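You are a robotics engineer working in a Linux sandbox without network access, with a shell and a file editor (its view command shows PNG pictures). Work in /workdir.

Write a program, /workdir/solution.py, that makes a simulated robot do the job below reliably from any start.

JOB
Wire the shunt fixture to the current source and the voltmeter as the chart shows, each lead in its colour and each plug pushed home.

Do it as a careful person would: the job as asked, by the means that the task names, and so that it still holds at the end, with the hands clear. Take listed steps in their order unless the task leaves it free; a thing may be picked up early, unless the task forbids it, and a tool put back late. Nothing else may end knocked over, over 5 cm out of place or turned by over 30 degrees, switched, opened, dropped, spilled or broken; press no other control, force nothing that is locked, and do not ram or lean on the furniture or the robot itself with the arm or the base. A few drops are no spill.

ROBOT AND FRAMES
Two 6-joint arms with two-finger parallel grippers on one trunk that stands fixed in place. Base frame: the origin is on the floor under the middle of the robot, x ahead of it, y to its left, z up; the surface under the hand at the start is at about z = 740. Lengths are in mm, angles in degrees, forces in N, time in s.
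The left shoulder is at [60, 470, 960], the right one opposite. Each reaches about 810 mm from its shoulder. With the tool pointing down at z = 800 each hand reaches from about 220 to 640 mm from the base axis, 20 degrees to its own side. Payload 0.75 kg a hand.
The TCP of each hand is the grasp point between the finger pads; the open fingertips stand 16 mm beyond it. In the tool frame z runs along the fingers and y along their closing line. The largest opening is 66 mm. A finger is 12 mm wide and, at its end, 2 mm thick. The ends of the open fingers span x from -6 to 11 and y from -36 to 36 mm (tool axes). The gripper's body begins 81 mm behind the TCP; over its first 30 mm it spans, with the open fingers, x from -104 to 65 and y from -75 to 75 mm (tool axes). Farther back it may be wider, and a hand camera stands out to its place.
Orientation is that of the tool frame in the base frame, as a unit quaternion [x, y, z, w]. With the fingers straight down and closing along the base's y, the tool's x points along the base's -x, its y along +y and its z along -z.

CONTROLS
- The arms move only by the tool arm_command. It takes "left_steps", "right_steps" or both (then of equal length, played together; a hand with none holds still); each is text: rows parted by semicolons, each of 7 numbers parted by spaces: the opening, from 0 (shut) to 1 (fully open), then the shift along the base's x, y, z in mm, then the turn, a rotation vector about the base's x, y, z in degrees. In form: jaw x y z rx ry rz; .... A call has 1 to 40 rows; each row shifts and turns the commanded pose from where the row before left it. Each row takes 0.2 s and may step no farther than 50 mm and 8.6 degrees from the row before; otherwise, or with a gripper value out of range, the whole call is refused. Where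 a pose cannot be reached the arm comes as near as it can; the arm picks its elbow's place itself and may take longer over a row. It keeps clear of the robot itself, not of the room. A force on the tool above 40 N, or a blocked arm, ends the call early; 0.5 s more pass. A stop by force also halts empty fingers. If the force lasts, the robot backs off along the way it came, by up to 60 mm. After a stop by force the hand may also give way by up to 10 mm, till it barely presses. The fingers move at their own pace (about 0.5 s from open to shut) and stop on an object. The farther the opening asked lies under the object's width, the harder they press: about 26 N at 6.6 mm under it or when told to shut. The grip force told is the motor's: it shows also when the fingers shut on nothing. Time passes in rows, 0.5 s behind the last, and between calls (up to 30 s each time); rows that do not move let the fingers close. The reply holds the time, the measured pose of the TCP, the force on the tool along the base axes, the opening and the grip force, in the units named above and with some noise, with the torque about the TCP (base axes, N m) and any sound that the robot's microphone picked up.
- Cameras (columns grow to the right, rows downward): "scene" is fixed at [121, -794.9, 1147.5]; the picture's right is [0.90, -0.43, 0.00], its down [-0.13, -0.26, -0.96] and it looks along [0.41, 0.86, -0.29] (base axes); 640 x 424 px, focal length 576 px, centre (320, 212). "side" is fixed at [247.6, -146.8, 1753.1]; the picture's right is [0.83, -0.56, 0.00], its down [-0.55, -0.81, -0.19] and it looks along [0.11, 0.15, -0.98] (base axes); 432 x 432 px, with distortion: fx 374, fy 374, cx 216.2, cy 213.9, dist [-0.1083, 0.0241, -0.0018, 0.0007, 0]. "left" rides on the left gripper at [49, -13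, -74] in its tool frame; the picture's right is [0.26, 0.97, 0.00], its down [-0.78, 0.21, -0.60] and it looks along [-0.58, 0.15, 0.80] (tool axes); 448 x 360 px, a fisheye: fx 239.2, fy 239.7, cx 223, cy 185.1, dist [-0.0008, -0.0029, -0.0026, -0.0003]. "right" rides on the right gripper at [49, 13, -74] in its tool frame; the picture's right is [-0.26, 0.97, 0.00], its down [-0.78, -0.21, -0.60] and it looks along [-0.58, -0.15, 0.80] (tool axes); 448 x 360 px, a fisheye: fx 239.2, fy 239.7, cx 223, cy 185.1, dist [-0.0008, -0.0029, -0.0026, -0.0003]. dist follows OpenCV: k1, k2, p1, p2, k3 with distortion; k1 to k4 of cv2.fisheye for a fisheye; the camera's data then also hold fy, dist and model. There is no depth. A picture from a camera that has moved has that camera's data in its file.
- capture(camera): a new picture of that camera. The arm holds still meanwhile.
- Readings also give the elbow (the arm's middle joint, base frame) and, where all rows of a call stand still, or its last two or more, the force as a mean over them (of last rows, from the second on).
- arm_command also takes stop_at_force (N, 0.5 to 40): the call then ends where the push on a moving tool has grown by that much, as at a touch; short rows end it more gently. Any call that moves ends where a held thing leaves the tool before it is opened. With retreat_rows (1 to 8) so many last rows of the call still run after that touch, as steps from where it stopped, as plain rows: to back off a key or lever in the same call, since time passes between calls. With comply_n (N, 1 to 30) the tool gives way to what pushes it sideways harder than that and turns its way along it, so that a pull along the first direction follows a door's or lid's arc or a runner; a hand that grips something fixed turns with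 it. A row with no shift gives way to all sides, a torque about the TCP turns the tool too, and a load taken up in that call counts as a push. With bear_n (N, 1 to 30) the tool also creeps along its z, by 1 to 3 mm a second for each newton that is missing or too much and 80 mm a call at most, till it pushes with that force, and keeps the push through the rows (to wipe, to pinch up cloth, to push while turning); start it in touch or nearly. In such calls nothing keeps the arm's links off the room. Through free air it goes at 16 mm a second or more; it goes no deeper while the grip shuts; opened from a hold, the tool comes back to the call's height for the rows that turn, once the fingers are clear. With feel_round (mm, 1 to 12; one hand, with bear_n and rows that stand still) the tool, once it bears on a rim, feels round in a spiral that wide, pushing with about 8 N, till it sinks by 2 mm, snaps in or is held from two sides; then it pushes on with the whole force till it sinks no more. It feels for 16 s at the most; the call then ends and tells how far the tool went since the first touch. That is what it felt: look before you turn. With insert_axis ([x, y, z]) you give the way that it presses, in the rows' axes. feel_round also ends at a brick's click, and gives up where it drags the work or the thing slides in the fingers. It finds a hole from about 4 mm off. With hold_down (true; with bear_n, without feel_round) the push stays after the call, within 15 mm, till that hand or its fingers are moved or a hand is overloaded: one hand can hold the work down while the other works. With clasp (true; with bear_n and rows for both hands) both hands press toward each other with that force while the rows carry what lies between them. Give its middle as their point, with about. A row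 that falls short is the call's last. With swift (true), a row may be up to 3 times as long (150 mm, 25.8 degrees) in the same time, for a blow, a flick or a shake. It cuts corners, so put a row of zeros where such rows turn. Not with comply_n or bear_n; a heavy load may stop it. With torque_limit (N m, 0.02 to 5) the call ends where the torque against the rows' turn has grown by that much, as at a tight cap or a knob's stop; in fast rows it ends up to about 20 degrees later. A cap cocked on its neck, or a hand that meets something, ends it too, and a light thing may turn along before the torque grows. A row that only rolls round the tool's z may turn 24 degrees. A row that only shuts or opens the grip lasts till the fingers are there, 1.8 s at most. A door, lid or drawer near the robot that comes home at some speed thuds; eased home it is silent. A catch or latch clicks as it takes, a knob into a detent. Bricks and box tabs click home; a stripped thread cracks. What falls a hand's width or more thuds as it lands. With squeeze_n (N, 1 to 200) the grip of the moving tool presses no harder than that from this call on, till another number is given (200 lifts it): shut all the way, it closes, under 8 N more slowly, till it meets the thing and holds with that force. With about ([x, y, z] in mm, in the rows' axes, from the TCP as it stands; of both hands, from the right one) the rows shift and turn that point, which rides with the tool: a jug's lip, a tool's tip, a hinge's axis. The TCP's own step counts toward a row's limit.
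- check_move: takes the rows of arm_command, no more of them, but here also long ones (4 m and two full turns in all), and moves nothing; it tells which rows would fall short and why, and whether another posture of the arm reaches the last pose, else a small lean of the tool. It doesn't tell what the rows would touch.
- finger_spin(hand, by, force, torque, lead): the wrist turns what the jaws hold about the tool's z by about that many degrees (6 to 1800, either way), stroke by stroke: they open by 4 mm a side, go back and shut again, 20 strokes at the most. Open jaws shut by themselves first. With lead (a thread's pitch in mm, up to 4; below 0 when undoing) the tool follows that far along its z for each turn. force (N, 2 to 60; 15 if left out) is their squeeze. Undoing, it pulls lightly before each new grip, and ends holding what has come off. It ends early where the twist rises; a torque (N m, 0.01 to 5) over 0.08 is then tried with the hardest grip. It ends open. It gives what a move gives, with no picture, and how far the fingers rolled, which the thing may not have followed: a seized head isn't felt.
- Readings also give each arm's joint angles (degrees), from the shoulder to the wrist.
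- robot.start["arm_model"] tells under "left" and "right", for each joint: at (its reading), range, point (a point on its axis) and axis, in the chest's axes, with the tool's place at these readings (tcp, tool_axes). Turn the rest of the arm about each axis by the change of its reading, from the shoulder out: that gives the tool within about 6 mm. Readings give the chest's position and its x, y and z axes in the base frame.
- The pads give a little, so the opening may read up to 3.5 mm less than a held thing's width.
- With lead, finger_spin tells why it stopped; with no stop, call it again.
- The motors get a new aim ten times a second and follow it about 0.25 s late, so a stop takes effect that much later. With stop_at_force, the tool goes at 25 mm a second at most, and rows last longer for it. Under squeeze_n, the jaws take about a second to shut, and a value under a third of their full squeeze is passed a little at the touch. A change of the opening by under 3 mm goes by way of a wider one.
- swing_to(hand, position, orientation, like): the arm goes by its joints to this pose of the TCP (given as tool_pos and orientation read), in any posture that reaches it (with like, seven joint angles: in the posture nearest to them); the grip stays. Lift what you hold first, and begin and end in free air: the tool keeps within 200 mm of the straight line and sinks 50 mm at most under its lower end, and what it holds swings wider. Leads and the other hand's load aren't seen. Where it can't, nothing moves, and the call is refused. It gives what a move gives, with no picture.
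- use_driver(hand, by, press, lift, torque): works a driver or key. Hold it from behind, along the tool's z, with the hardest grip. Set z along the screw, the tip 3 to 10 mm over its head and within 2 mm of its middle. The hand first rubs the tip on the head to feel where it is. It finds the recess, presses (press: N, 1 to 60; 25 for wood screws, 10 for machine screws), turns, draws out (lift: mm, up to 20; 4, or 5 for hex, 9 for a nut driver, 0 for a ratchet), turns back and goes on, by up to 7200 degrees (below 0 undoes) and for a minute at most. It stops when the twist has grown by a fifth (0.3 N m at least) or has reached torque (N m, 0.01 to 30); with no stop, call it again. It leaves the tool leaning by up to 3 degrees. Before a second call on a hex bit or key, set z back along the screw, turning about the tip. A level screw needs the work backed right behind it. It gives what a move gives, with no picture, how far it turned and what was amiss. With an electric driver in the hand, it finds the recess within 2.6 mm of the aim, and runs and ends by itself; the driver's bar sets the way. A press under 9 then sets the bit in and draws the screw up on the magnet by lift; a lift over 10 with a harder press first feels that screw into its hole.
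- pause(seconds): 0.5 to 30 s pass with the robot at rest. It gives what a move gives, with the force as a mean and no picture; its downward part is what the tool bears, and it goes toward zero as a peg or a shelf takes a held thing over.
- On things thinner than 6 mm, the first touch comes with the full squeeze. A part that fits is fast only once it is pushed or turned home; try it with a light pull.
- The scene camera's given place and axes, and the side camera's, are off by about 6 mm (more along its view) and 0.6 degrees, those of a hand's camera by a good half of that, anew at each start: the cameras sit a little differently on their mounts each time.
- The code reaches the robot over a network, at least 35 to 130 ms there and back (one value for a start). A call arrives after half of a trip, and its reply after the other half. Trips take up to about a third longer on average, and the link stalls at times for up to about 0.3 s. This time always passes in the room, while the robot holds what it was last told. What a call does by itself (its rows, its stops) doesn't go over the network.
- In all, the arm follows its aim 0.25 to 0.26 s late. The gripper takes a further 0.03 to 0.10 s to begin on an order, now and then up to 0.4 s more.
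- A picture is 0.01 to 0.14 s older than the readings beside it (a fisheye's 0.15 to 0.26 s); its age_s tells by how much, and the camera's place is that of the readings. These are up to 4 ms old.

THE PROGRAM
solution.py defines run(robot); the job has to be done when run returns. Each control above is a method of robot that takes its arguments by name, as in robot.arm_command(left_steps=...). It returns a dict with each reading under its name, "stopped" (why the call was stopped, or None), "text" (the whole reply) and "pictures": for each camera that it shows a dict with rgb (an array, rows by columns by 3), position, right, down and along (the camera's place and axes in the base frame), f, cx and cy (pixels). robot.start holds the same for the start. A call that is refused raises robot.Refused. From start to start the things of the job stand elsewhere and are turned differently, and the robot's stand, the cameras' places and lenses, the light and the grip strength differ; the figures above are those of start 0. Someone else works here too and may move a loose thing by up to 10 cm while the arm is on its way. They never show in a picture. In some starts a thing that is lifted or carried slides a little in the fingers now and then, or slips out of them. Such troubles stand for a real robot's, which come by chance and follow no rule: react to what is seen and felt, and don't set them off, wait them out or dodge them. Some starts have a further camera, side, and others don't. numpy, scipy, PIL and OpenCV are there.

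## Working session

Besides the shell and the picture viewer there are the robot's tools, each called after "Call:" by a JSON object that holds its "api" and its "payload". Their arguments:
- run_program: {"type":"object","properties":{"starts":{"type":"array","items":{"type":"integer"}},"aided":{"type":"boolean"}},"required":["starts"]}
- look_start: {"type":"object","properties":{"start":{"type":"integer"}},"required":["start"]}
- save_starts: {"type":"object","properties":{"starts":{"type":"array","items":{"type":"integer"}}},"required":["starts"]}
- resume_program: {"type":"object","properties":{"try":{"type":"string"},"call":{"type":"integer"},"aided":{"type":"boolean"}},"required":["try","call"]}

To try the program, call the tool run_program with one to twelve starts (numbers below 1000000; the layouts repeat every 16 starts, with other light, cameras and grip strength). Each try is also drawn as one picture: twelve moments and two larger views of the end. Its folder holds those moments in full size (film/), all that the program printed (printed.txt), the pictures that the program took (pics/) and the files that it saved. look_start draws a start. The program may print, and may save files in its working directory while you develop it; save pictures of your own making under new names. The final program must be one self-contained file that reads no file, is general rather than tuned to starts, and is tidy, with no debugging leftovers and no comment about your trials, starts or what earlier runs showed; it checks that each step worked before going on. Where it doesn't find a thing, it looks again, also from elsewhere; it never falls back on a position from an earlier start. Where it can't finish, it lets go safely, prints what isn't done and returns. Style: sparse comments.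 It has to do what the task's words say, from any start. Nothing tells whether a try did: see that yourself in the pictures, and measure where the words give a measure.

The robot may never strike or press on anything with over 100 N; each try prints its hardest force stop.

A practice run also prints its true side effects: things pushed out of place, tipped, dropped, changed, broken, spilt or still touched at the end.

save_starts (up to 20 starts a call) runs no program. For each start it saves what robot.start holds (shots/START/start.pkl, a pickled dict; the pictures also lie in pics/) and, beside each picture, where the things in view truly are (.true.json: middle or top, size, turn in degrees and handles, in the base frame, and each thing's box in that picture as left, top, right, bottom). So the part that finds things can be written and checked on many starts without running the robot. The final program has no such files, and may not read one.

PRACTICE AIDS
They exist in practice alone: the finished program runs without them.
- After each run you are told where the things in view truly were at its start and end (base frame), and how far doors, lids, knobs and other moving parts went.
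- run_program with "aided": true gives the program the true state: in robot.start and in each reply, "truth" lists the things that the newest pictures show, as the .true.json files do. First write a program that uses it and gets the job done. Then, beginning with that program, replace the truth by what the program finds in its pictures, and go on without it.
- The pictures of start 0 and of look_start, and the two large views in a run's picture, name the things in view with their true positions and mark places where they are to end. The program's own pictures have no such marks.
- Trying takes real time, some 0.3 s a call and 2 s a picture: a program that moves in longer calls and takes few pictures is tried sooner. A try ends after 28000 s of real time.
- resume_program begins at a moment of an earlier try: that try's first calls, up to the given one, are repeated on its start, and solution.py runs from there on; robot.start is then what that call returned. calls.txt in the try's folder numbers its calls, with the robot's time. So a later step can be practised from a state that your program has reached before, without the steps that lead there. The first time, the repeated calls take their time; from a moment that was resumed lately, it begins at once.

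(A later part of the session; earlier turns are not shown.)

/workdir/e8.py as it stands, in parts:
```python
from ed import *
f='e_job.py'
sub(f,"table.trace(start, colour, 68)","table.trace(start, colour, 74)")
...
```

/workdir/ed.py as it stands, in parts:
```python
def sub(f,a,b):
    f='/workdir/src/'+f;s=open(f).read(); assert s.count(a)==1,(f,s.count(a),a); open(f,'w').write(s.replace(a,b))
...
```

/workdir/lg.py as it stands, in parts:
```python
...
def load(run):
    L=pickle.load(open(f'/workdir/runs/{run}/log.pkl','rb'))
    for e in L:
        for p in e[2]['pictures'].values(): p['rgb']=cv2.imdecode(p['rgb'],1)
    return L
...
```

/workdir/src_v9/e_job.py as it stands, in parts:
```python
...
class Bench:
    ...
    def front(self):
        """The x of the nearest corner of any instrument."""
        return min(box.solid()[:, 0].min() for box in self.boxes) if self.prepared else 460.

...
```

```bash
cd /workdir && python3 - <<'EOF'
import pickle,glob,numpy as np
m=0
for f in sorted(glob.glob('/workdir/runs/020_start*/log.pkl')):
    L=pickle.load(open(f,'rb'))
    F=max(np.linalg.norm(o.get(s+'_wrist_force',[0])) for _,_,o in L for s in('left','right'))
    first={};last={}
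    for _,_,o in L:
        for t in o.get('truth') or []:
            if t['name'].split()[0] in('current','shunt','bench'):
                v=np.r_[t['centre'][:2],t['yaw']]; first.setdefault(t['name'][:3],v); last[t['name'][:3]]=v
    print(f[18:25],round(F,1),{k:(last[k]-first[k]).astype(int).tolist() for k in first if np.abs(last[k]-first[k]).max()>1})
EOF
for s in "46 318 352" "68 160 195" "47 455 480"; do set -- $s; echo == $1; awk -v a=$2 -v b=$3 '$1>=a && $1<=b' runs/020_start$1/out.txt | grep -E "push|check|RESEAT|REDO|bottom|approach 4|held " | cut -c1-175; done; echo == 87; grep -E "push|bottom|=====" runs/020_start87/out.txt | awk '$1>=370 && $1<=480' | cut -c1-150
```

```text
start32 26.7 {}
start33 28.0 {}
start35 25.2 {}
start40 29.0 {}
start43 25.9 {}
start44 27.6 {}
start45 27.1 {}
start46 29.3 {'ben': [2, 1, -1]}
start47 30.3 {}
start68 27.4 {'shu': [3, -1, 1]}
start86 27.0 {}
start87 28.1 {'shu': [5, 0, 3], 'ben': [2, 1, -2]}
== 46
318 held [  6.46   0.19 -10.24  -0.71  -1.5 ] 0.83
320 held [  6.24   0.23 -10.    -0.67  -1.68] 0.87
320 approach 4 roll 0.0 match 0.93 miss [-3.79 -0.48  0.22] mouth [ 0.86 -0.6  -0.49] T [-31.3  -0.5  -1.1] yaw 1 tilt 91 box [559.0, -219.0]
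321 push 4 1 [ 2.89  0.1  -0.  ] T [-24.3   0.1  -1.1] yaw 0 tilt 92 box [559.0, -219.0] 
322 push 8 4.5 [ 7.51 -0.07  0.03] T [-20.3   0.4  -1.1] yaw 0 tilt 92 box [559.0, -219.0] 
323 push 12 7.5 [ 9.22  0.14 -1.21] T [-18.3   0.6  -2.1] yaw 0 tilt 94 box [559.0, -219.0] 
324 push 14 9.5 [10.01  0.19 -2.63] T [-18.3   0.6  -3.1] yaw 0 tilt 96 box [559.0, -219.0] 
325 push 14 11 [11.59  0.88 -2.22] T [-18.4   0.3  -3.1] yaw 0 tilt 96 box [560.0, -219.0] 
326 push 14 12.5 [11.92  1.1  -2.35] T [-17.4   0.4  -3.1] yaw 1 tilt 96 box [560.0, -219.0] 
332 check COM [-3.97  0.27  0.03 -0.63  0.05] 0.83 T [-17.4   0.4  -0.1] yaw 0 tilt 91 box [560.0, -219.0]
332 RESEAT COM
341 push 12 7.5 [10.73  0.26 -0.62] T [-17.4   0.4  -0.1] yaw -1 tilt 90 box [560.0, -219.0] 
342 push 14 9.5 [14.16  0.02 -0.64] T [-14.5   0.7  -0.1] yaw -1 tilt 90 box [560.0, -219.0] snap
343 bottom [14.83  0.05 -0.77] T [-13.5   0.8  -0.1] yaw -1 tilt 90 box [560.0, -219.0]
349 check COM [ 0.25  0.28  0.01 -0.84 -0.03] 0.85 T [-13.5   0.8  -0.1] yaw -1 tilt 90 box [560.0, -219.0]
== 68
161 held [  4.83  -0.2  -13.33   0.62   2.22] 0.74
163 held [  4.68  -0.17 -13.26   0.66   2.16] 0.76
163 approach 4 roll 18.0 match 0.95 miss [-4.66  0.64 -0.77] mouth [0.64 0.25 0.08] T [-34.    0.    0.9] yaw 0 tilt 88 box [553.0, -60.0]
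164 push 4 1 [3.85 0.31 0.14] T [-26.    0.    0.9] yaw 0 tilt 87 box [553.0, -60.0] 
165 push 8 4.5 [ 7.73  0.64 -0.26] T [-22.    0.    0.9] yaw 0 tilt 88 box [553.0, -60.0] 
166 push 12 7.5 [10.07  0.59 -0.15] T [-20.    0.    0.9] yaw 0 tilt 88 box [553.0, -60.0] 
167 push 14 9.5 [11.42  1.42 -0.17] T [-18.    0.    0.9] yaw 0 tilt 87 box [553.0, -60.0] 
168 push 14 11 [12.54  1.7  -0.17] T [-17.    0.    0.9] yaw 0 tilt 87 box [553.0, -60.0] 
169 push 14 12.5 [14.25  3.    0.15] T [-17.   -1.2   0.9] yaw 1 tilt 87 box [554.0, -59.0] 
175 check A [-3.42 -0.26 -0.    0.74  0.02] 0.78 T [-17.   -0.2  -0.1] yaw 0 tilt 90 box [554.0, -59.0]
175 RESEAT A
184 push 12 7.5 [11.53  0.76  0.15] T [-17.   -0.2  -0.1] yaw 0 tilt 90 box [554.0, -59.0] 
185 push 14 9.5 [13.13  0.78  0.13] T [-15.   -0.2  -0.1] yaw 0 tilt 90 box [554.0, -59.0] 
186 push 14 11 [14.77  1.04  0.34] T [-14.   -0.2  -0.1] yaw 0 tilt 90 box [554.0, -59.0] snap
187 bottom [14.96  1.16  0.35] T [-14.   -0.2  -0.1] yaw 0 tilt 90 box [554.0, -59.0]
193 check A [ 0.07 -0.01 -0.05 -0.07 -0.17] 0.79 T [-14.   -0.2  -0.1] yaw 0 tilt 91 box [554.0, -59.0]
== 47
455 held [  5.04  -0.05 -11.65   0.49  -1.57] 0.61
455 held fresh [  5.3    0.01 -11.97   0.39  -1.18] 0.68
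457 held [  5.17  -0.02 -11.81   0.37  -1.17] 0.52
459 held [  5.16   0.   -11.71   0.48  -0.89] 0.32
459 held fresh [  4.7   -0.26 -12.02   0.26  -4.73] 0.59
461 held [  4.61   0.01 -11.78   0.92  -4.22] 0.31
461 held fresh [  5.05  -0.03 -11.69   0.39  -1.33] 0.34
461 approach 4 roll 0.0 match 0.93 miss [-4.71  0.49  1.06] mouth [0.88 0.56 0.4 ] T [-32.    0.    0.9] yaw -1 tilt 95 box [553.0, 145.0]
462 push 4 1 [ 0.03 -3.11 -2.16] T [-27.   -3.   -2.1] yaw -2 tilt 93 box [553.0, 145.0] 
463 push 8 4.5 [ 0.51 -3.66 -3.71] T [-27.   -3.   -3.1] yaw -1 tilt 95 box [553.0, 145.0] 
464 REDO
469 held [  4.58  -0.11 -11.17   0.93  -1.38] 0.71
469 held fresh [  5.4    0.07 -11.79   0.73   1.24] 0.69
471 held [  5.31   0.07 -11.76   0.85   1.19] 0.62
473 held [  5.26   0.1  -11.6    0.77   1.69] 0.41
473 held fresh [  4.83  -0.19 -11.98   0.56  -2.96] 0.64
475 held [  4.74  -0.08 -11.37   0.87  -0.59] 0.32
475 held fresh [  5.29   0.16 -11.68   1.06   1.31] 0.3
475 approach 4 roll 0.0 match 0.93 miss [-4.2  -0.73  3.92] mouth [0.8  0.4  0.27] T [-32.    0.    1.9] yaw -1 tilt 94 box [553.0, 145.0]
477 held [  4.75  -0.04 -11.2    0.75   0.46] 0.32
477 approach 4 roll 0.0 match 0.92 miss [-3.75  0.51 -0.52] mouth [0.77 0.17 0.07] T [-32.    1.   -2.1] yaw -1 tilt 92 box [553.0, 145.0]
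478 push 4 1 [3.21 0.29 0.22] T [-25.    0.   -1.1] yaw 0 tilt 91 box [553.0, 145.0] 
479 push 8 4.5 [8.81 0.22 0.  ] T [-19.    0.   -0.1] yaw 0 tilt 91 box [553.0, 145.0] 
480 push 12 7.5 [11.8   0.23 -0.03] T [-16.    0.   -0.1] yaw 0 tilt 91 box [553.0, 145.0] 
== 87
370 push 4 1 [ 2.62 -0.29  0.  ] T [-24.7  -0.4  -1.1] yaw 0 tilt 91 box [553.0, -10.0] 
371 push 8 4.5 [ 7.99 -0.26 -0.11] T [-18.7  -0.3  -1.1] yaw 1 tilt 91 box [553.0, -10.0] 
372 push 12 7.5 [ 9.37 -0.15 -0.29] T [-18.    1.   -0.1] yaw 0 tilt 91 box [553.0, -10.0] 
373 push 14 9.5 [13.61  0.03 -0.2 ] T [-14.    1.   -1.1] yaw 0 tilt 91 box [553.0, -10.0] snap
374 bottom [14.71 -0.28 -0.11] T [-14.    0.   -0.1] yaw 0 tilt 91 box [554.0, -10.0]
390 ===== D [386.35 157.29 745.85  10.4   -1.87] left right
456 push 4 1 [ 2.43 -0.73 -1.66] T [-26.    0.   -1.1] yaw 1 tilt 92 box [554.0, -10.0] 
457 push 8 4.5 [ 7.62 -0.59 -1.66] T [-21.    0.   -1.1] yaw 1 tilt 93 box [554.0, -10.0] 
458 push 12 7.5 [10.11 -0.07 -1.59] T [-18.    0.   -1.1] yaw 0 tilt 93 box [554.0, -10.0] 
459 push 14 9.5 [15.67 -1.37 -1.  ] T [-16.    0.2  -1.1] yaw -1 tilt 92 box [556.0, -10.0] 
460 push 14 11 [17.4  -1.43 -0.81] T [-14.    0.2  -1.1] yaw 0 tilt 92 box [556.0, -10.0] snap
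461 bottom [20.69 -2.87  0.33] T [-15.    0.6  -0.1] yaw -2 tilt 90 box [558.0, -10.0]
476 ===== MINUS [357.42 157.37 746.24  74.57   0.13] left left
```

```bash
cd /workdir && cat > /tmp/e.py <<'EOF'
from ed import *
sub('e_job.py', "if self.prepared else 460.", "if self.prepared else np.inf")
EOF
PYTHONPATH=. python3 /tmp/e.py && python3 build.py final && python3 unused.py && python3 -c "import solution" && grep -n -E "say\(|#D|truth|open\(|pickle|print\(" solution.py; grep -n -E "^\s*#|  # " solution.py; awk 'length>120' solution.py | wc -l; python3 -m pyflakes solution.py 2>&1 | head -3; cat build.py; grep -n -B1 -A1 -E "^\s*$" solution.py | awk -F- 'prev=="" && $2=="" {c++} {prev=$2} END{print c}'; sed -n '/def take/,/def pick/p;/def carry/,/def park/p' solution.py
```

```text
1569 lines
unused def run
undefined set()
1558:                print('Trying again:', setback)
1568:    print('Not done: ' + ', '.join(f'the {COLOUR[name]} plug in {name}' for name in missing) if missing
25:# A plug along its axis, from the middle of its body: half length, radius, neck, pin and cable.
122:# Sections of a finger: distance from its end, front x, back x, and y beyond half the gap
123:# (inner front, inner back, outer).
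344:# Ways for a plug to rest, as height and pitch: flat on the table, or propped up on cables.
801:# Rolls of the hand to try: the largest roll, and the room to keep (arm's slack, joints' range, gap to the boxes).
806:# Stages of a push: the depth that the pin is aimed at, and the force that is added.
851:    # Getting about
978:    # Finding the instruments and the leads
1079:    # Planning
1177:    # Handling a plug
0
python3.13: No module named pyflakes
import sys,glob,re
final='final' in sys.argv
s=''.join(open(f).read() for f in sorted(glob.glob('/workdir/src/*.py')) if not(final and 'z_dev' in f))
if final: s=''.join(l for l in s.splitlines(True) if not l.rstrip().endswith('#D'))
open('/workdir/solution.py','w').write(s);compile(s,'solution.py','exec');print(len(s.splitlines()),'lines')
37
    def carry(self, arm, stops):
        """Go in short steps, and all the way back if a caught cable drags on the soft arm."""
        way, arm.strain = [arm.pose], arm.strain * (arm.drag > 7)
        for p, R in stops:
            at, axes = way[-1]
            twist = turn_of(R @ axes.T)
            count = int(max(np.linalg.norm(p - at) / 25, np.linalg.norm(twist) / 15)) + 1
            for share in np.arange(1, count + 1) / count:
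                way.append((at + share * (p - at), turn(share * twist) @ axes))
                arm.step(*way[-1])
                if arm.drag > min(15 + 8 * self.snags[self.socket], 40):
                    self.snags[self.socket] += 1
                    for pose in way[-2::-1]:
                        arm.step(*pose)
                    raise Setback(f'the {COLOUR[self.socket]} lead is caught on the way')

    def park(self, arm):
    def take(self, arm, table, places, colour):
        """Draw a lead out from under what lies over it and lift it; tell whether its plug is in hand, and alone."""
        place, held, grasp = self.best_grasp(arm, table, places, colour)
        self.bad_grasps.append(place[:2])
        self.grasp(arm, *grasp)
        self.held, arm.strain, (p, R) = held, np.zeros(6), arm.pose
        draw = -min(TIP + held[0] + 6, 60) * heading(place[3])
        draw[0] -= min(self.overhang(behind(place, -held[0]) + np.r_[draw, 0, 0], self.wired), 40)
        for end in (p + share * draw + 6 * UP for share in (1, .5)):
            if self.fits(arm, end, R, SCANT) and not self.blocked(end, R, self.wired):
                self.carry(arm, [(p + 3 * UP, R), (end, R)])
                break
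        self.rise(arm, CARRIED - held[2])
        if arm.gap < LEAD_GAP[0]:
            raise Setback(f'the {colour} lead slipped out')
        if held[0] < BODY:
            cover = overlaid(self.inspect(arm.look(), colour, fresh=True), colour, self.held)
            if cover > 11 and self.attempts[self.socket] < 3:
                return False
        self.bad_grasps.pop()
        return held[0] < BODY

    def pick(self, arm, plug, colour):
```

Call:
{"api": "run_program", "payload": {"starts": [100,101,102,103,104,105,106,107,108,109,110,111], "aided": false}}

```text
start 100: the program ran to its end; ended at 1170 s after 612 calls; force stops 0; side effects: none; picture: runs/021_start100/film.png
truly, at the start (base frame, mm): red patch lead middle [332.0, -68.0, 744.0]; red banana plug middle [448.0, -90.0, 746.0], turned -115.0 degrees; red banana plug middle [430.0, -131.0, 746.0], turned -113.0 degrees; black patch lead middle [314.0, 103.0, 743.0]; black banana plug middle [429.0, 126.0, 746.0], turned -91.0 degrees; black banana plug middle [428.0, 78.0, 746.0], turned -91.0 degrees; yellow patch lead middle [287.0, -204.0, 743.0]; yellow banana plug middle [404.0, -214.0, 746.0], turned -107.0 degrees; yellow banana plug middle [391.0, -260.0, 746.0], turned -107.0 degrees; blue patch lead middle [281.0, -70.0, 743.0]; blue banana plug middle [369.0, 8.0, 747.0], turned -62.0 degrees; blue banana plug middle [397.0, -38.0, 746.0], turned -64.0 degrees; current source middle [540.0, 97.0, 787.0], turned -88.0 degrees; brass thumb nut middle [365.0, 237.0, 750.0], turned -90.0 degrees; bench voltmeter middle [553.0, -215.0, 787.0], turned -90.0 degrees; brass thumb nut middle [420.0, 237.0, 750.0], turned -90.0 degrees
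truly, at the end (base frame, mm): red patch lead middle [383.0, -22.0, 760.0]; red banana plug middle [473.0, 57.0, 776.0], turned -87.0 degrees; red banana plug middle [484.0, -3.0, 776.0], turned -90.0 degrees; black patch lead middle [377.0, -16.0, 760.0]; black banana plug middle [471.0, 95.0, 776.0], turned -88.0 degrees; black banana plug middle [484.0, -117.0, 776.0], turned -90.0 degrees; yellow patch lead middle [374.0, -107.0, 757.0]; yellow banana plug middle [484.0, -41.0, 776.0], turned -90.0 degrees; yellow banana plug middle [484.0, -177.0, 776.0], turned -90.0 degrees; blue patch lead middle [440.0, -124.0, 765.0]; blue banana plug middle [484.0, -79.0, 776.0], turned 88.0 degrees; blue banana plug middle [484.0, -214.0, 776.0], turned -91.0 degrees; brass thumb nut middle [365.0, 237.0, 750.0], turned -90.0 degrees; steel pillar middle [380.0, 290.0, 752.0], turned -90.0 degrees; red test board middle [310.0, 360.0, 748.0], turned -94.0 degrees; brass thumb nut middle [420.0, 237.0, 750.0], turned -90.0 degrees
Trying again: the blue plug cannot be brought to C in this grasp
All eight plugs are home.

start 101: the program ran to its end; ended at 958 s after 503 calls; force stops 0; side effects: none; picture: runs/021_start101/film.png
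truly, at the start (base frame, mm): red patch lead middle [273.0, -87.0, 743.0]; red banana plug middle [375.0, -29.0, 746.0], turned -72.0 degrees; red banana plug middle [390.0, -74.0, 746.0], turned -72.0 degrees; black patch lead middle [316.0, 132.0, 743.0]; black banana plug middle [428.0, 169.0, 746.0], turned -83.0 degrees; black banana plug middle [433.0, 121.0, 746.0], turned -83.0 degrees; yellow patch lead middle [278.0, -164.0, 743.0]; yellow banana plug middle [391.0, -132.0, 746.0], turned -86.0 degrees; yellow banana plug middle [394.0, -180.0, 746.0], turned -86.0 degrees; blue patch lead middle [331.0, 21.0, 743.0]; blue banana plug middle [439.0, 70.0, 746.0], turned -78.0 degrees; blue banana plug middle [449.0, 23.0, 746.0], turned -78.0 degrees; current source middle [548.0, 148.0, 787.0], turned -88.0 degrees; brass thumb nut middle [365.0, 287.0, 750.0], turned -90.0 degrees; bench voltmeter middle [553.0, -165.0, 787.0], turned -90.0 degrees; brass thumb nut middle [420.0, 287.0, 750.0], turned -90.0 degrees
truly, at the end (base frame, mm): red patch lead middle [377.0, 46.0, 758.0]; red banana plug middle [481.0, 106.0, 776.0], turned -87.0 degrees; red banana plug middle [484.0, 47.0, 776.0], turned -89.0 degrees; black patch lead middle [383.0, 44.0, 758.0]; black banana plug middle [479.0, 144.0, 776.0], turned -87.0 degrees; black banana plug middle [484.0, -67.0, 776.0], turned -91.0 degrees; yellow patch lead middle [375.0, -48.0, 761.0]; yellow banana plug middle [484.0, 9.0, 776.0], turned -90.0 degrees; yellow banana plug middle [485.0, -125.0, 776.0], turned -91.0 degrees; blue patch lead middle [382.0, -67.0, 759.0]; blue banana plug middle [484.0, -29.0, 776.0], turned -90.0 degrees; blue banana plug middle [485.0, -163.0, 776.0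], turned -92.0 degrees; brass thumb nut middle [365.0, 287.0, 750.0], turned -90.0 degrees; steel pillar middle [380.0, 340.0, 752.0], turned -90.0 degrees; brass thumb nut middle [420.0, 287.0, 750.0], turned -90.0 degrees; red test board middle [310.0, 410.0, 748.0], turned -94.0 degrees
All eight plugs are home.

start 102: the program ran to its end; ended at 968 s after 500 calls; force stops 0; side effects: none; picture: runs/021_start102/film.png
truly, at the start (base frame, mm): red patch lead middle [261.0, -40.0, 743.0]; red banana plug middle [375.0, -11.0, 746.0], turned -88.0 degrees; red banana plug middle [377.0, -59.0, 746.0], turned -88.0 degrees; black patch lead middle [225.0, 128.0, 742.0]; black banana plug middle [341.0, 146.0, 746.0], turned -93.0 degrees; black banana plug middle [339.0, 99.0, 746.0], turned -93.0 degrees; yellow patch lead middle [291.0, -146.0, 743.0]; yellow banana plug middle [405.0, -175.0, 746.0], turned -116.0 degrees; yellow banana plug middle [384.0, -218.0, 746.0], turned -116.0 degrees; blue patch lead middle [313.0, 65.0, 743.0]; blue banana plug middle [429.0, 90.0, 746.0], turned -91.0 degrees; blue banana plug middle [428.0, 42.0, 746.0], turned -91.0 degrees; brass thumb nut middle [365.0, 287.0, 750.0], turned -90.0 degrees; current source middle [553.0, 145.0, 787.0], turned -90.0 degrees; brass thumb nut middle [420.0, 287.0, 750.0], turned -90.0 degrees; bench voltmeter middle [553.0, -165.0, 787.0], turned -90.0 degrees
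truly, at the end (base frame, mm): red patch lead middle [379.0, 49.0, 757.0]; red banana plug middle [484.0, 107.0, 776.0], turned -90.0 degrees; red banana plug middle [484.0, 47.0, 776.0], turned -90.0 degrees; black patch lead middle [386.0, 46.0, 759.0]; black banana plug middle [484.0, 145.0, 776.0], turned -90.0 degrees; black banana plug middle [484.0, -67.0, 776.0], turned -91.0 degrees; yellow patch lead middle [373.0, -56.0, 762.0]; yellow banana plug middle [484.0, 9.0, 776.0], turned -90.0 degrees; yellow banana plug middle [484.0, -127.0, 776.0], turned -90.0 degrees; blue patch lead middle [383.0, -67.0, 759.0]; blue banana plug middle [484.0, -29.0, 776.0], turned -90.0 degrees; blue banana plug middle [484.0, -165.0, 776.0], turned -91.0 degrees; brass thumb nut middle [365.0, 287.0, 750.0], turned -90.0 degrees; steel pillar middle [380.0, 340.0, 752.0], turned -90.0 degrees; brass thumb nut middle [420.0, 287.0, 750.0], turned -90.0 degrees; steel pillar middle [430.0, 340.0, 752.0], turned -90.0 degrees
Trying again: something lies in the way of the fingers
All eight plugs are home.

start 103: the program ran to its end; ended at 1101 s after 560 calls; force stops 0; side effects: none; picture: runs/021_start103/film.png
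truly, at the start (base frame, mm): red patch lead middle [324.0, -110.0, 743.0]; red banana plug middle [434.0, -69.0, 746.0], turned -81.0 degrees; red banana plug middle [442.0, -116.0, 746.0], turned -81.0 degrees; black patch lead middle [270.0, 154.0, 743.0]; black banana plug middle [377.0, 202.0, 746.0], turned -78.0 degrees; black banana plug middle [387.0, 155.0, 746.0], turned -78.0 degrees; yellow patch lead middle [363.0, -211.0, 743.0]; yellow banana plug middle [467.0, -156.0, 746.0], turned -74.0 degrees; yellow banana plug middle [480.0, -202.0, 746.0], turned -74.0 degrees; blue patch lead middle [302.0, 42.0, 743.0]; blue banana plug middle [419.0, 30.0, 746.0], turned -108.0 degrees; blue banana plug middle [404.0, -16.0, 746.0], turned -108.0 degrees; current source middle [537.0, 150.0, 787.0], turned -87.0 degrees; brass thumb nut middle [365.0, 287.0, 750.0], turned -90.0 degrees; brass thumb nut middle [420.0, 287.0, 750.0], turned -90.0 degrees; shunt fixture middle [553.0, -10.0, 797.0], turned -90.0 degrees
truly, at the end (base frame, mm): red patch lead middle [365.0, 67.0, 758.0]; red banana plug middle [471.0, 108.0, 776.0], turned -87.0 degrees; red banana plug middle [485.0, 47.0, 776.0], turned -90.0 degrees; black patch lead middle [375.0, 33.0, 762.0]; black banana plug middle [469.0, 146.0, 776.0], turned -86.0 degrees; black banana plug middle [484.0, -66.0, 776.0], turned -90.0 degrees; yellow patch lead middle [392.0, -73.0, 758.0]; yellow banana plug middle [485.0, 9.0, 776.0], turned -90.0 degrees; yellow banana plug middle [516.0, -133.0, 776.0], turned -89.0 degrees; blue patch lead middle [392.0, -111.0, 759.0]; blue banana plug middle [484.0, -29.0, 776.0], turned -90.0 degrees; blue banana plug middle [516.0, -171.0, 776.0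], turned -90.0 degrees; brass thumb nut middle [365.0, 287.0, 750.0], turned -90.0 degrees; steel pillar middle [380.0, 340.0, 752.0], turned -90.0 degrees; brass thumb nut middle [420.0, 287.0, 750.0], turned -90.0 degrees; steel pillar middle [430.0, 340.0, 752.0], turned -90.0 degrees
All eight plugs are home.

start 104: the program ran to its end; ended at 953 s after 502 calls; force stops 0; side effects: none; picture: runs/021_start104/film.png
truly, at the start (base frame, mm): red patch lead middle [298.0, -66.0, 743.0]; red banana plug middle [410.0, -30.0, 746.0], turned -83.0 degrees; red banana plug middle [416.0, -77.0, 746.0], turned -84.0 degrees; black patch lead middle [294.0, 213.0, 743.0]; black banana plug middle [410.0, 172.0, 746.0], turned -114.0 degrees; black banana plug middle [377.0, 142.0, 746.0], turned -118.0 degrees; yellow patch lead middle [303.0, -143.0, 743.0]; yellow banana plug middle [421.0, -148.0, 746.0], turned -106.0 degrees; yellow banana plug middle [407.0, -194.0, 746.0], turned -106.0 degrees; blue patch lead middle [328.0, 95.0, 743.0]; blue banana plug middle [443.0, 76.0, 746.0], turned -110.0 degrees; blue banana plug middle [428.0, 30.0, 746.0], turned -113.0 degrees; current source middle [553.0, 145.0, 787.0], turned -90.0 degrees; brass thumb nut middle [365.0, 287.0, 750.0], turned -90.0 degrees; brass thumb nut middle [420.0, 287.0, 750.0], turned -90.0 degrees; shunt fixture middle [553.0, -10.0, 797.0], turned -90.0 degrees
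truly, at the end (base frame, mm): red patch lead middle [389.0, 33.0, 765.0]; red banana plug middle [484.0, 107.0, 776.0], turned -90.0 degrees; red banana plug middle [484.0, 47.0, 776.0], turned -90.0 degrees; black patch lead middle [384.0, 28.0, 762.0]; black banana plug middle [484.0, 145.0, 776.0], turned -90.0 degrees; black banana plug middle [485.0, -67.0, 776.0], turned -90.0 degrees; yellow patch lead middle [372.0, -63.0, 755.0]; yellow banana plug middle [484.0, 9.0, 776.0], turned -89.0 degrees; yellow banana plug middle [476.0, -136.0, 776.0], turned -88.0 degrees; blue patch lead middle [373.0, -89.0, 761.0]; blue banana plug middle [484.0, -29.0, 776.0], turned -90.0 degrees; blue banana plug middle [478.0, -174.0, 776.0], turned -88.0 degrees; brass thumb nut middle [365.0, 287.0, 750.0], turned -90.0 degrees; steel pillar middle [380.0, 340.0, 752.0], turned -90.0 degrees; brass thumb nut middle [420.0, 287.0, 750.0], turned -90.0 degrees; steel pillar middle [430.0, 340.0, 752.0], turned -90.0 degrees
All eight plugs are home.

start 105: the program ran to its end; ended at 954 s after 504 calls; force stops 0; side effects: none; picture: runs/021_start105/film.png
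truly, at the start (base frame, mm): red patch lead middle [288.0, -112.0, 743.0]; red banana plug middle [396.0, -65.0, 746.0], turned -79.0 degrees; red banana plug middle [406.0, -113.0, 746.0], turned -79.0 degrees; black patch lead middle [250.0, 174.0, 743.0]; black banana plug middle [366.0, 155.0, 746.0], turned -111.0 degrees; black banana plug middle [349.0, 110.0, 746.0], turned -111.0 degrees; yellow patch lead middle [312.0, -228.0, 743.0]; yellow banana plug middle [418.0, -177.0, 746.0], turned -76.0 degrees; yellow banana plug middle [429.0, -224.0, 746.0], turned -76.0 degrees; blue patch lead middle [319.0, 63.0, 743.0]; blue banana plug middle [435.0, 86.0, 746.0], turned -91.0 degrees; blue banana plug middle [434.0, 38.0, 746.0], turned -91.0 degrees; current source middle [553.0, 145.0, 787.0], turned -90.0 degrees; bench voltmeter middle [553.0, -165.0, 787.0], turned -90.0 degrees; brass thumb nut middle [365.0, 287.0, 750.0], turned -90.0 degrees; shunt fixture middle [553.0, -10.0, 797.0], turned -90.0 degrees
truly, at the end (base frame, mm): red patch lead middle [372.0, 62.0, 758.0]; red banana plug middle [484.0, 107.0, 776.0], turned -90.0 degrees; red banana plug middle [484.0, 47.0, 776.0], turned -90.0 degrees; black patch lead middle [384.0, 38.0, 759.0]; black banana plug middle [484.0, 145.0, 776.0], turned -90.0 degrees; black banana plug middle [484.0, -67.0, 776.0], turned -91.0 degrees; yellow patch lead middle [373.0, -57.0, 761.0]; yellow banana plug middle [484.0, 9.0, 776.0], turned -90.0 degrees; yellow banana plug middle [484.0, -127.0, 776.0], turned -90.0 degrees; blue patch lead middle [375.0, -83.0, 758.0]; blue banana plug middle [484.0, -29.0, 776.0], turned -90.0 degrees; blue banana plug middle [484.0, -164.0, 776.0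], turned -91.0 degrees; brass thumb nut middle [365.0, 287.0, 750.0], turned -90.0 degrees; steel pillar middle [380.0, 340.0, 752.0], turned -90.0 degrees; brass thumb nut middle [420.0, 287.0, 750.0], turned -90.0 degrees; steel pillar middle [430.0, 340.0, 752.0], turned -90.0 degrees
All eight plugs are home.

start 106: the program ran to its end; ended at 1061 s after 540 calls; force stops 0; side effects: none; picture: runs/021_start106/film.png
truly, at the start (base frame, mm): red patch lead middle [315.0, -49.0, 743.0]; red banana plug middle [431.0, -22.0, 746.0], turned -82.0 degrees; red banana plug middle [430.0, -69.0, 746.0], turned -93.0 degrees; black patch lead middle [289.0, 221.0, 743.0]; black banana plug middle [396.0, 172.0, 746.0], turned -126.0 degrees; black banana plug middle [368.0, 133.0, 746.0], turned -126.0 degrees; yellow patch lead middle [315.0, -125.0, 744.0]; yellow banana plug middle [428.0, -162.0, 746.0], turned -114.0 degrees; yellow banana plug middle [403.0, -199.0, 746.0], turned -118.0 degrees; blue patch lead middle [279.0, 2.0, 744.0]; blue banana plug middle [380.0, 64.0, 746.0], turned -69.0 degrees; blue banana plug middle [395.0, 19.0, 746.0], turned -74.0 degrees; current source middle [534.0, 150.0, 787.0], turned -88.0 degrees; brass thumb nut middle [365.0, 287.0, 750.0], turned -90.0 degrees; brass thumb nut middle [420.0, 287.0, 750.0], turned -90.0 degrees; bench voltmeter middle [553.0, -165.0, 787.0], turned -90.0 degrees
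truly, at the end (base frame, mm): red patch lead middle [365.0, 62.0, 787.0]; red banana plug middle [467.0, 110.0, 776.0], turned -88.0 degrees; red banana plug middle [484.0, 47.0, 776.0], turned -90.0 degrees; black patch lead middle [375.0, 33.0, 759.0]; black banana plug middle [465.0, 148.0, 775.0], turned -88.0 degrees; black banana plug middle [484.0, -67.0, 776.0], turned -90.0 degrees; yellow patch lead middle [374.0, -57.0, 758.0]; yellow banana plug middle [484.0, 8.0, 776.0], turned -90.0 degrees; yellow banana plug middle [484.0, -126.0, 776.0], turned -91.0 degrees; blue patch lead middle [374.0, -96.0, 760.0]; blue banana plug middle [484.0, -29.0, 776.0], turned -90.0 degrees; blue banana plug middle [484.0, -164.0, 776.0], turned -91.0 degrees; brass thumb nut middle [365.0, 287.0, 750.0], turned -90.0 degrees; steel pillar middle [380.0, 340.0, 752.0], turned -90.0 degrees; brass thumb nut middle [420.0, 287.0, 750.0], turned -90.0 degrees; steel pillar middle [430.0, 340.0, 752.0], turned -90.0 degrees
Trying again: the fingers did not close on the lead alone
All eight plugs are home.

start 107: the program ran to its end; ended at 1036 s after 516 calls; force stops 0; side effects: none; picture: runs/021_start107/film.png
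truly, at the start (base frame, mm): red patch lead middle [321.0, -34.0, 743.0]; red banana plug middle [438.0, -12.0, 746.0], turned -92.0 degrees; red banana plug middle [435.0, -60.0, 746.0], turned -92.0 degrees; black patch lead middle [320.0, 128.0, 743.0]; black banana plug middle [404.0, 211.0, 746.0], turned -57.0 degrees; black banana plug middle [430.0, 170.0, 746.0], turned -57.0 degrees; yellow patch lead middle [315.0, -157.0, 743.0]; yellow banana plug middle [428.0, -123.0, 746.0], turned -85.0 degrees; yellow banana plug middle [432.0, -171.0, 746.0], turned -85.0 degrees; blue patch lead middle [299.0, 40.0, 743.0]; blue banana plug middle [405.0, 93.0, 746.0], turned -74.0 degrees; blue banana plug middle [417.0, 46.0, 746.0], turned -74.0 degrees; bench voltmeter middle [553.0, -165.0, 787.0], turned -90.0 degrees; shunt fixture middle [553.0, -10.0, 797.0], turned -90.0 degrees; brass thumb nut middle [365.0, 287.0, 750.0], turned -90.0 degrees; current source middle [549.0, 152.0, 787.0], turned -85.0 degrees
truly, at the end (base frame, mm): red patch lead middle [390.0, 49.0, 764.0]; red banana plug middle [483.0, 108.0, 776.0], turned -85.0 degrees; red banana plug middle [484.0, 47.0, 776.0], turned -90.0 degrees; black patch lead middle [382.0, 39.0, 758.0]; black banana plug middle [480.0, 146.0, 776.0], turned -85.0 degrees; black banana plug middle [484.0, -67.0, 776.0], turned -91.0 degrees; yellow patch lead middle [374.0, -59.0, 758.0]; yellow banana plug middle [484.0, 9.0, 776.0], turned -90.0 degrees; yellow banana plug middle [484.0, -127.0, 776.0], turned -90.0 degrees; blue patch lead middle [383.0, -67.0, 756.0]; blue banana plug middle [484.0, -29.0, 776.0], turned -90.0 degrees; blue banana plug middle [484.0, -165.0, 776.0],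 turned -90.0 degrees; brass thumb nut middle [365.0, 287.0, 750.0], turned -90.0 degrees; steel pillar middle [380.0, 340.0, 752.0], turned -90.0 degrees; brass thumb nut middle [420.0, 287.0, 750.0], turned -90.0 degrees; red test board middle [310.0, 410.0, 748.0], turned -94.0 degrees
All eight plugs are home.

start 108: the program ran to its end; ended at 1357 s after 688 calls; force stops 0; side effects: none; picture: runs/021_start108/film.png
truly, at the start (base frame, mm): red patch lead middle [292.0, -50.0, 743.0]; red banana plug middle [409.0, -48.0, 746.0], turned -101.0 degrees; red banana plug middle [400.0, -95.0, 746.0], turned -101.0 degrees; black patch lead middle [315.0, 126.0, 743.0]; black banana plug middle [408.0, 200.0, 746.0], turned -63.0 degrees; black banana plug middle [428.0, 156.0, 746.0], turned -64.0 degrees; yellow patch lead middle [249.0, -176.0, 743.0]; yellow banana plug middle [363.0, -147.0, 746.0], turned -88.0 degrees; yellow banana plug middle [365.0, -195.0, 746.0], turned -88.0 degrees; blue patch lead middle [314.0, 3.0, 746.0]; blue banana plug middle [416.0, 52.0, 746.0], turned 120.0 degrees; blue banana plug middle [425.0, 26.0, 747.0], turned 99.0 degrees; brass thumb nut middle [365.0, 287.0, 750.0], turned -90.0 degrees; brass thumb nut middle [420.0, 287.0, 750.0], turned -90.0 degrees; bench voltmeter middle [567.0, -169.0, 787.0], turned -89.0 degrees; current source middle [553.0, 145.0, 787.0], turned -90.0 degrees
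truly, at the end (base frame, mm): red patch lead middle [410.0, 21.0, 761.0]; red banana plug middle [484.0, 106.0, 776.0], turned -89.0 degrees; red banana plug middle [483.0, 47.0, 776.0], turned -90.0 degrees; black patch lead middle [383.0, 36.0, 759.0]; black banana plug middle [484.0, 144.0, 776.0], turned -89.0 degrees; black banana plug middle [484.0, -67.0, 776.0], turned -90.0 degrees; yellow patch lead middle [381.0, -64.0, 760.0]; yellow banana plug middle [484.0, 9.0, 776.0], turned -90.0 degrees; yellow banana plug middle [498.0, -132.0, 776.0], turned -90.0 degrees; blue patch lead middle [405.0, -84.0, 759.0]; blue banana plug middle [484.0, -29.0, 776.0], turned 90.0 degrees; blue banana plug middle [498.0, -170.0, 776.0], turned 90.0 degrees; brass thumb nut middle [365.0, 287.0, 750.0], turned -90.0 degrees; steel pillar middle [380.0, 340.0, 752.0], turned -90.0 degrees; brass thumb nut middle [420.0, 287.0, 750.0], turned -90.0 degrees; red test board middle [310.0, 410.0, 748.0], turned -94.0 degrees
Trying again: the blue lead is caught on the way
Trying again: something lies in the way of the fingers
Trying again: the fingers did not close on the lead alone
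All eight plugs are home.

start 109: the program ran to its end; ended at 923 s after 491 calls; force stops 0; side effects: none; picture: runs/021_start109/film.png
truly, at the start (base frame, mm): red patch lead middle [290.0, -36.0, 743.0]; red banana plug middle [408.0, -29.0, 746.0], turned -98.0 degrees; red banana plug middle [401.0, -77.0, 746.0], turned -98.0 degrees; black patch lead middle [267.0, 152.0, 743.0]; black banana plug middle [379.0, 188.0, 746.0], turned -84.0 degrees; black banana plug middle [384.0, 140.0, 746.0], turned -84.0 degrees; yellow patch lead middle [288.0, -137.0, 743.0]; yellow banana plug middle [401.0, -169.0, 746.0], turned -118.0 degrees; yellow banana plug middle [378.0, -211.0, 746.0], turned -118.0 degrees; blue patch lead middle [263.0, 54.0, 743.0]; blue banana plug middle [381.0, 56.0, 746.0], turned -101.0 degrees; blue banana plug middle [372.0, 9.0, 746.0], turned -101.0 degrees; brass thumb nut middle [365.0, 287.0, 750.0], turned -90.0 degrees; brass thumb nut middle [420.0, 287.0, 750.0], turned -90.0 degrees; bench voltmeter middle [565.0, -167.0, 787.0], turned -91.0 degrees; current source middle [553.0, 145.0, 787.0], turned -90.0 degrees
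truly, at the end (base frame, mm): red patch lead middle [371.0, 76.0, 757.0]; red banana plug middle [484.0, 107.0, 776.0], turned -90.0 degrees; red banana plug middle [484.0, 47.0, 776.0], turned -90.0 degrees; black patch lead middle [382.0, 38.0, 762.0]; black banana plug middle [484.0, 145.0, 776.0], turned -90.0 degrees; black banana plug middle [484.0, -67.0, 776.0], turned -90.0 degrees; yellow patch lead middle [380.0, -60.0, 761.0]; yellow banana plug middle [484.0, 9.0, 776.0], turned -90.0 degrees; yellow banana plug middle [497.0, -127.0, 776.0], turned -91.0 degrees; blue patch lead middle [380.0, -99.0, 758.0]; blue banana plug middle [484.0, -29.0, 776.0], turned -90.0 degrees; blue banana plug middle [496.0, -165.0, 776.0], turned -92.0 degrees; brass thumb nut middle [365.0, 287.0, 750.0], turned -90.0 degrees; steel pillar middle [380.0, 340.0, 752.0], turned -90.0 degrees; brass thumb nut middle [420.0, 287.0, 750.0], turned -90.0 degrees; steel pillar middle [430.0, 340.0, 752.0], turned -90.0 degrees
All eight plugs are home.

start 110: the program ran to its end; ended at 1000 s after 495 calls; force stops 0; side effects: none; picture: runs/021_start110/film.png
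truly, at the start (base frame, mm): red patch lead middle [285.0, -148.0, 743.0]; red banana plug middle [388.0, -92.0, 746.0], turned -73.0 degrees; red banana plug middle [402.0, -138.0, 746.0], turned -73.0 degrees; black patch lead middle [266.0, 88.0, 743.0]; black banana plug middle [370.0, 143.0, 746.0], turned -74.0 degrees; black banana plug middle [383.0, 96.0, 746.0], turned -74.0 degrees; yellow patch lead middle [283.0, -225.0, 743.0]; yellow banana plug middle [398.0, -203.0, 746.0], turned -91.0 degrees; yellow banana plug middle [397.0, -251.0, 746.0], turned -91.0 degrees; blue patch lead middle [328.0, 8.0, 743.0]; blue banana plug middle [446.0, 15.0, 746.0], turned -99.0 degrees; blue banana plug middle [439.0, -33.0, 746.0], turned -99.0 degrees; bench voltmeter middle [558.0, -220.0, 787.0], turned -95.0 degrees; brass thumb nut middle [365.0, 237.0, 750.0], turned -90.0 degrees; current source middle [553.0, 95.0, 787.0], turned -90.0 degrees; brass thumb nut middle [420.0, 237.0, 750.0], turned -90.0 degrees
truly, at the end (base frame, mm): red patch lead middle [395.0, -26.0, 759.0]; red banana plug middle [484.0, 57.0, 776.0], turned -89.0 degrees; red banana plug middle [484.0, -6.0, 776.0], turned -88.0 degrees; black patch lead middle [386.0, -16.0, 762.0]; black banana plug middle [484.0, 95.0, 776.0], turned -90.0 degrees; black banana plug middle [488.0, -120.0, 776.0], turned -89.0 degrees; yellow patch lead middle [378.0, -109.0, 759.0]; yellow banana plug middle [486.0, -44.0, 776.0], turned -88.0 degrees; yellow banana plug middle [492.0, -176.0, 776.0], turned -95.0 degrees; blue patch lead middle [407.0, -137.0, 760.0]; blue banana plug middle [487.0, -82.0, 776.0], turned -88.0 degrees; blue banana plug middle [489.0, -213.0, 776.0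], turned -95.0 degrees; brass thumb nut middle [365.0, 237.0, 750.0], turned -90.0 degrees; steel pillar middle [380.0, 290.0, 752.0], turned -90.0 degrees; red test board middle [310.0, 360.0, 748.0], turned -94.0 degrees; brass thumb nut middle [420.0, 237.0, 750.0], turned -90.0 degrees
All eight plugs are home.

start 111: the program ran to its end; ended at 965 s after 497 calls; force stops 0; side effects: none; picture: runs/021_start111/film.png
truly, at the start (base frame, mm): red patch lead middle [329.0, -58.0, 743.0]; red banana plug middle [440.0, -18.0, 746.0], turned -82.0 degrees; red banana plug middle [447.0, -65.0, 746.0], turned -82.0 degrees; black patch lead middle [327.0, 240.0, 743.0]; black banana plug middle [444.0, 227.0, 746.0], turned -108.0 degrees; black banana plug middle [429.0, 181.0, 746.0], turned -108.0 degrees; yellow patch lead middle [290.0, -160.0, 743.0]; yellow banana plug middle [408.0, -165.0, 746.0], turned -104.0 degrees; yellow banana plug middle [396.0, -211.0, 746.0], turned -104.0 degrees; blue patch lead middle [270.0, 62.0, 743.0]; blue banana plug middle [386.0, 81.0, 746.0], turned -93.0 degrees; blue banana plug middle [384.0, 33.0, 746.0], turned -93.0 degrees; current source middle [553.0, 145.0, 787.0], turned -90.0 degrees; brass thumb nut middle [365.0, 287.0, 750.0], turned -90.0 degrees; brass thumb nut middle [420.0, 287.0, 750.0], turned -90.0 degrees; shunt fixture middle [553.0, -10.0, 797.0], turned -90.0 degrees
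truly, at the end (base frame, mm): red patch lead middle [390.0, 33.0, 766.0]; red banana plug middle [484.0, 107.0, 776.0], turned -90.0 degrees; red banana plug middle [485.0, 47.0, 776.0], turned -90.0 degrees; black patch lead middle [385.0, 27.0, 761.0]; black banana plug middle [484.0, 145.0, 776.0], turned -90.0 degrees; black banana plug middle [485.0, -66.0, 776.0], turned -91.0 degrees; yellow patch lead middle [376.0, -57.0, 756.0]; yellow banana plug middle [485.0, 9.0, 776.0], turned -90.0 degrees; yellow banana plug middle [488.0, -127.0, 776.0], turned -93.0 degrees; blue patch lead middle [375.0, -86.0, 760.0]; blue banana plug middle [485.0, -29.0, 776.0], turned -90.0 degrees; blue banana plug middle [486.0, -164.0, 776.0], turned -93.0 degrees; brass thumb nut middle [365.0, 287.0, 750.0], turned -90.0 degrees; steel pillar middle [380.0, 340.0, 752.0], turned -90.0 degrees; brass thumb nut middle [420.0, 287.0, 750.0], turned -90.0 degrees; red test board middle [310.0, 410.0, 748.0], turned -94.0 degrees
All eight plugs are home.
```

View /workdir/runs/021_start106/film.png

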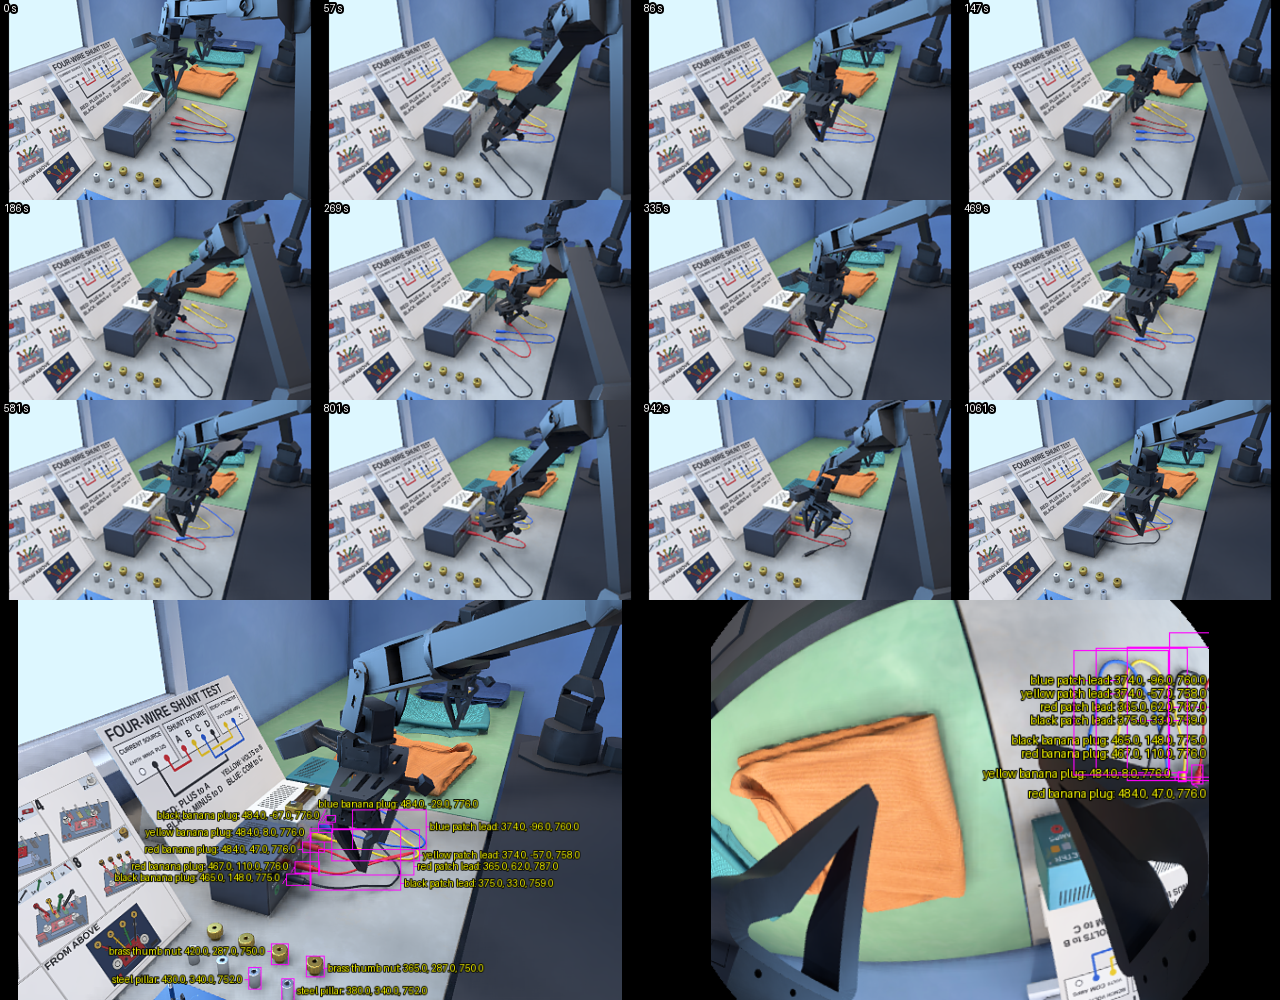

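View /workdir/runs/021_start108/film.png

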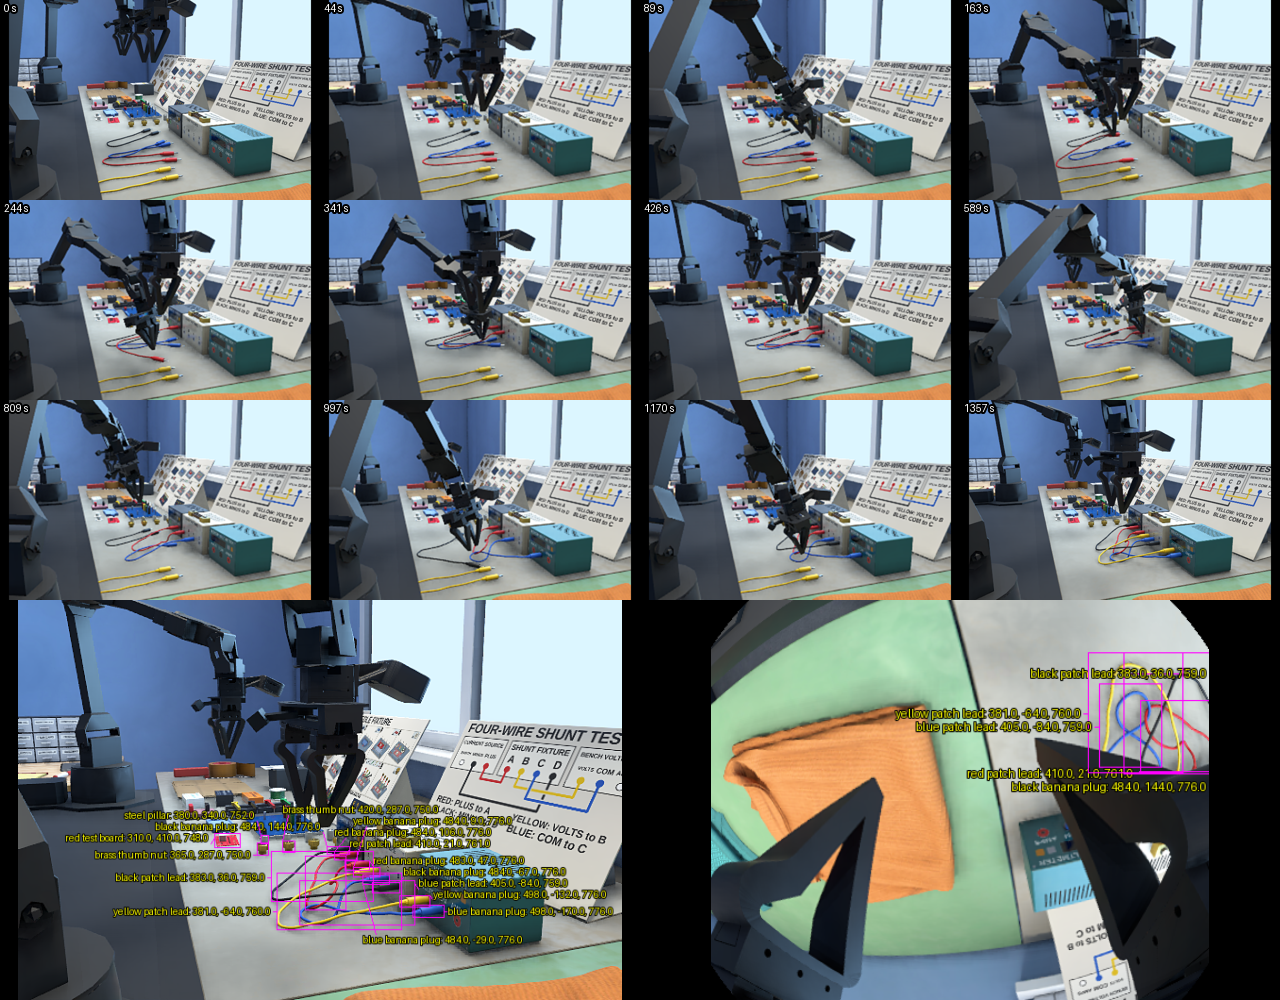

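```bash
cd /workdir; cp solution.py solution_final_021.py; cp -r src src_v10; ls runs/021_start108 runs/021_start108/film; ls runs/021_start108/pics | wc -l; ls runs/021_start108/pics | tail -8; head -c 600 runs/021_start108/printed.txt; tail -3 runs/021_start108/calls.txt
```

```text
runs/021_start108:
calls.txt
film
film.png
pics
printed.txt
solution.py

runs/021_start108/film:
00_0s.png
01_44s.png
02_89s.png
03_163s.png
04_244s.png
05_341s.png
06_426s.png
07_589s.png
08_809s.png
09_997s.png
10_1170s.png
11_1357s.png
258
732_right.json
732_right.png
734_right.json
734_right.png
739_left.json
739_left.png
741_left.json
741_left.png
Trying again: the blue lead is caught on the way
Trying again: something lies in the way of the fingers
Trying again: the fingers did not close on the lead alone
All eight plugs are home.
686 1351.7 s capture
687 1355.3 s arm_command
688 1356.9 s arm_command
```

```bash
cd /workdir && cat > endpics.py <<'EOF'
import sys,glob,cv2,numpy as np
rows=[]
for d in sorted(glob.glob(f'runs/{sys.argv[1]}_start*')):
    P=sorted(glob.glob(d+'/pics/*.png'),key=lambda p:int(p.split('/')[-1].split('_')[0]))[-8:]
    t=[cv2.resize(cv2.imread(P[i])[40:290,50:400],(238,170),interpolation=cv2.INTER_AREA) for i in (1,4,7)]
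    r=np.hstack(t); cv2.putText(r,d.split('start')[1],(4,18),0,.6,(0,255,255),2); rows.append(r)
cv2.imwrite('v/a.png',np.vstack([np.hstack(rows[i:i+2]) for i in range(0,len(rows),2)]))
EOF
python3 endpics.py 021
```

```text
(no output)
```

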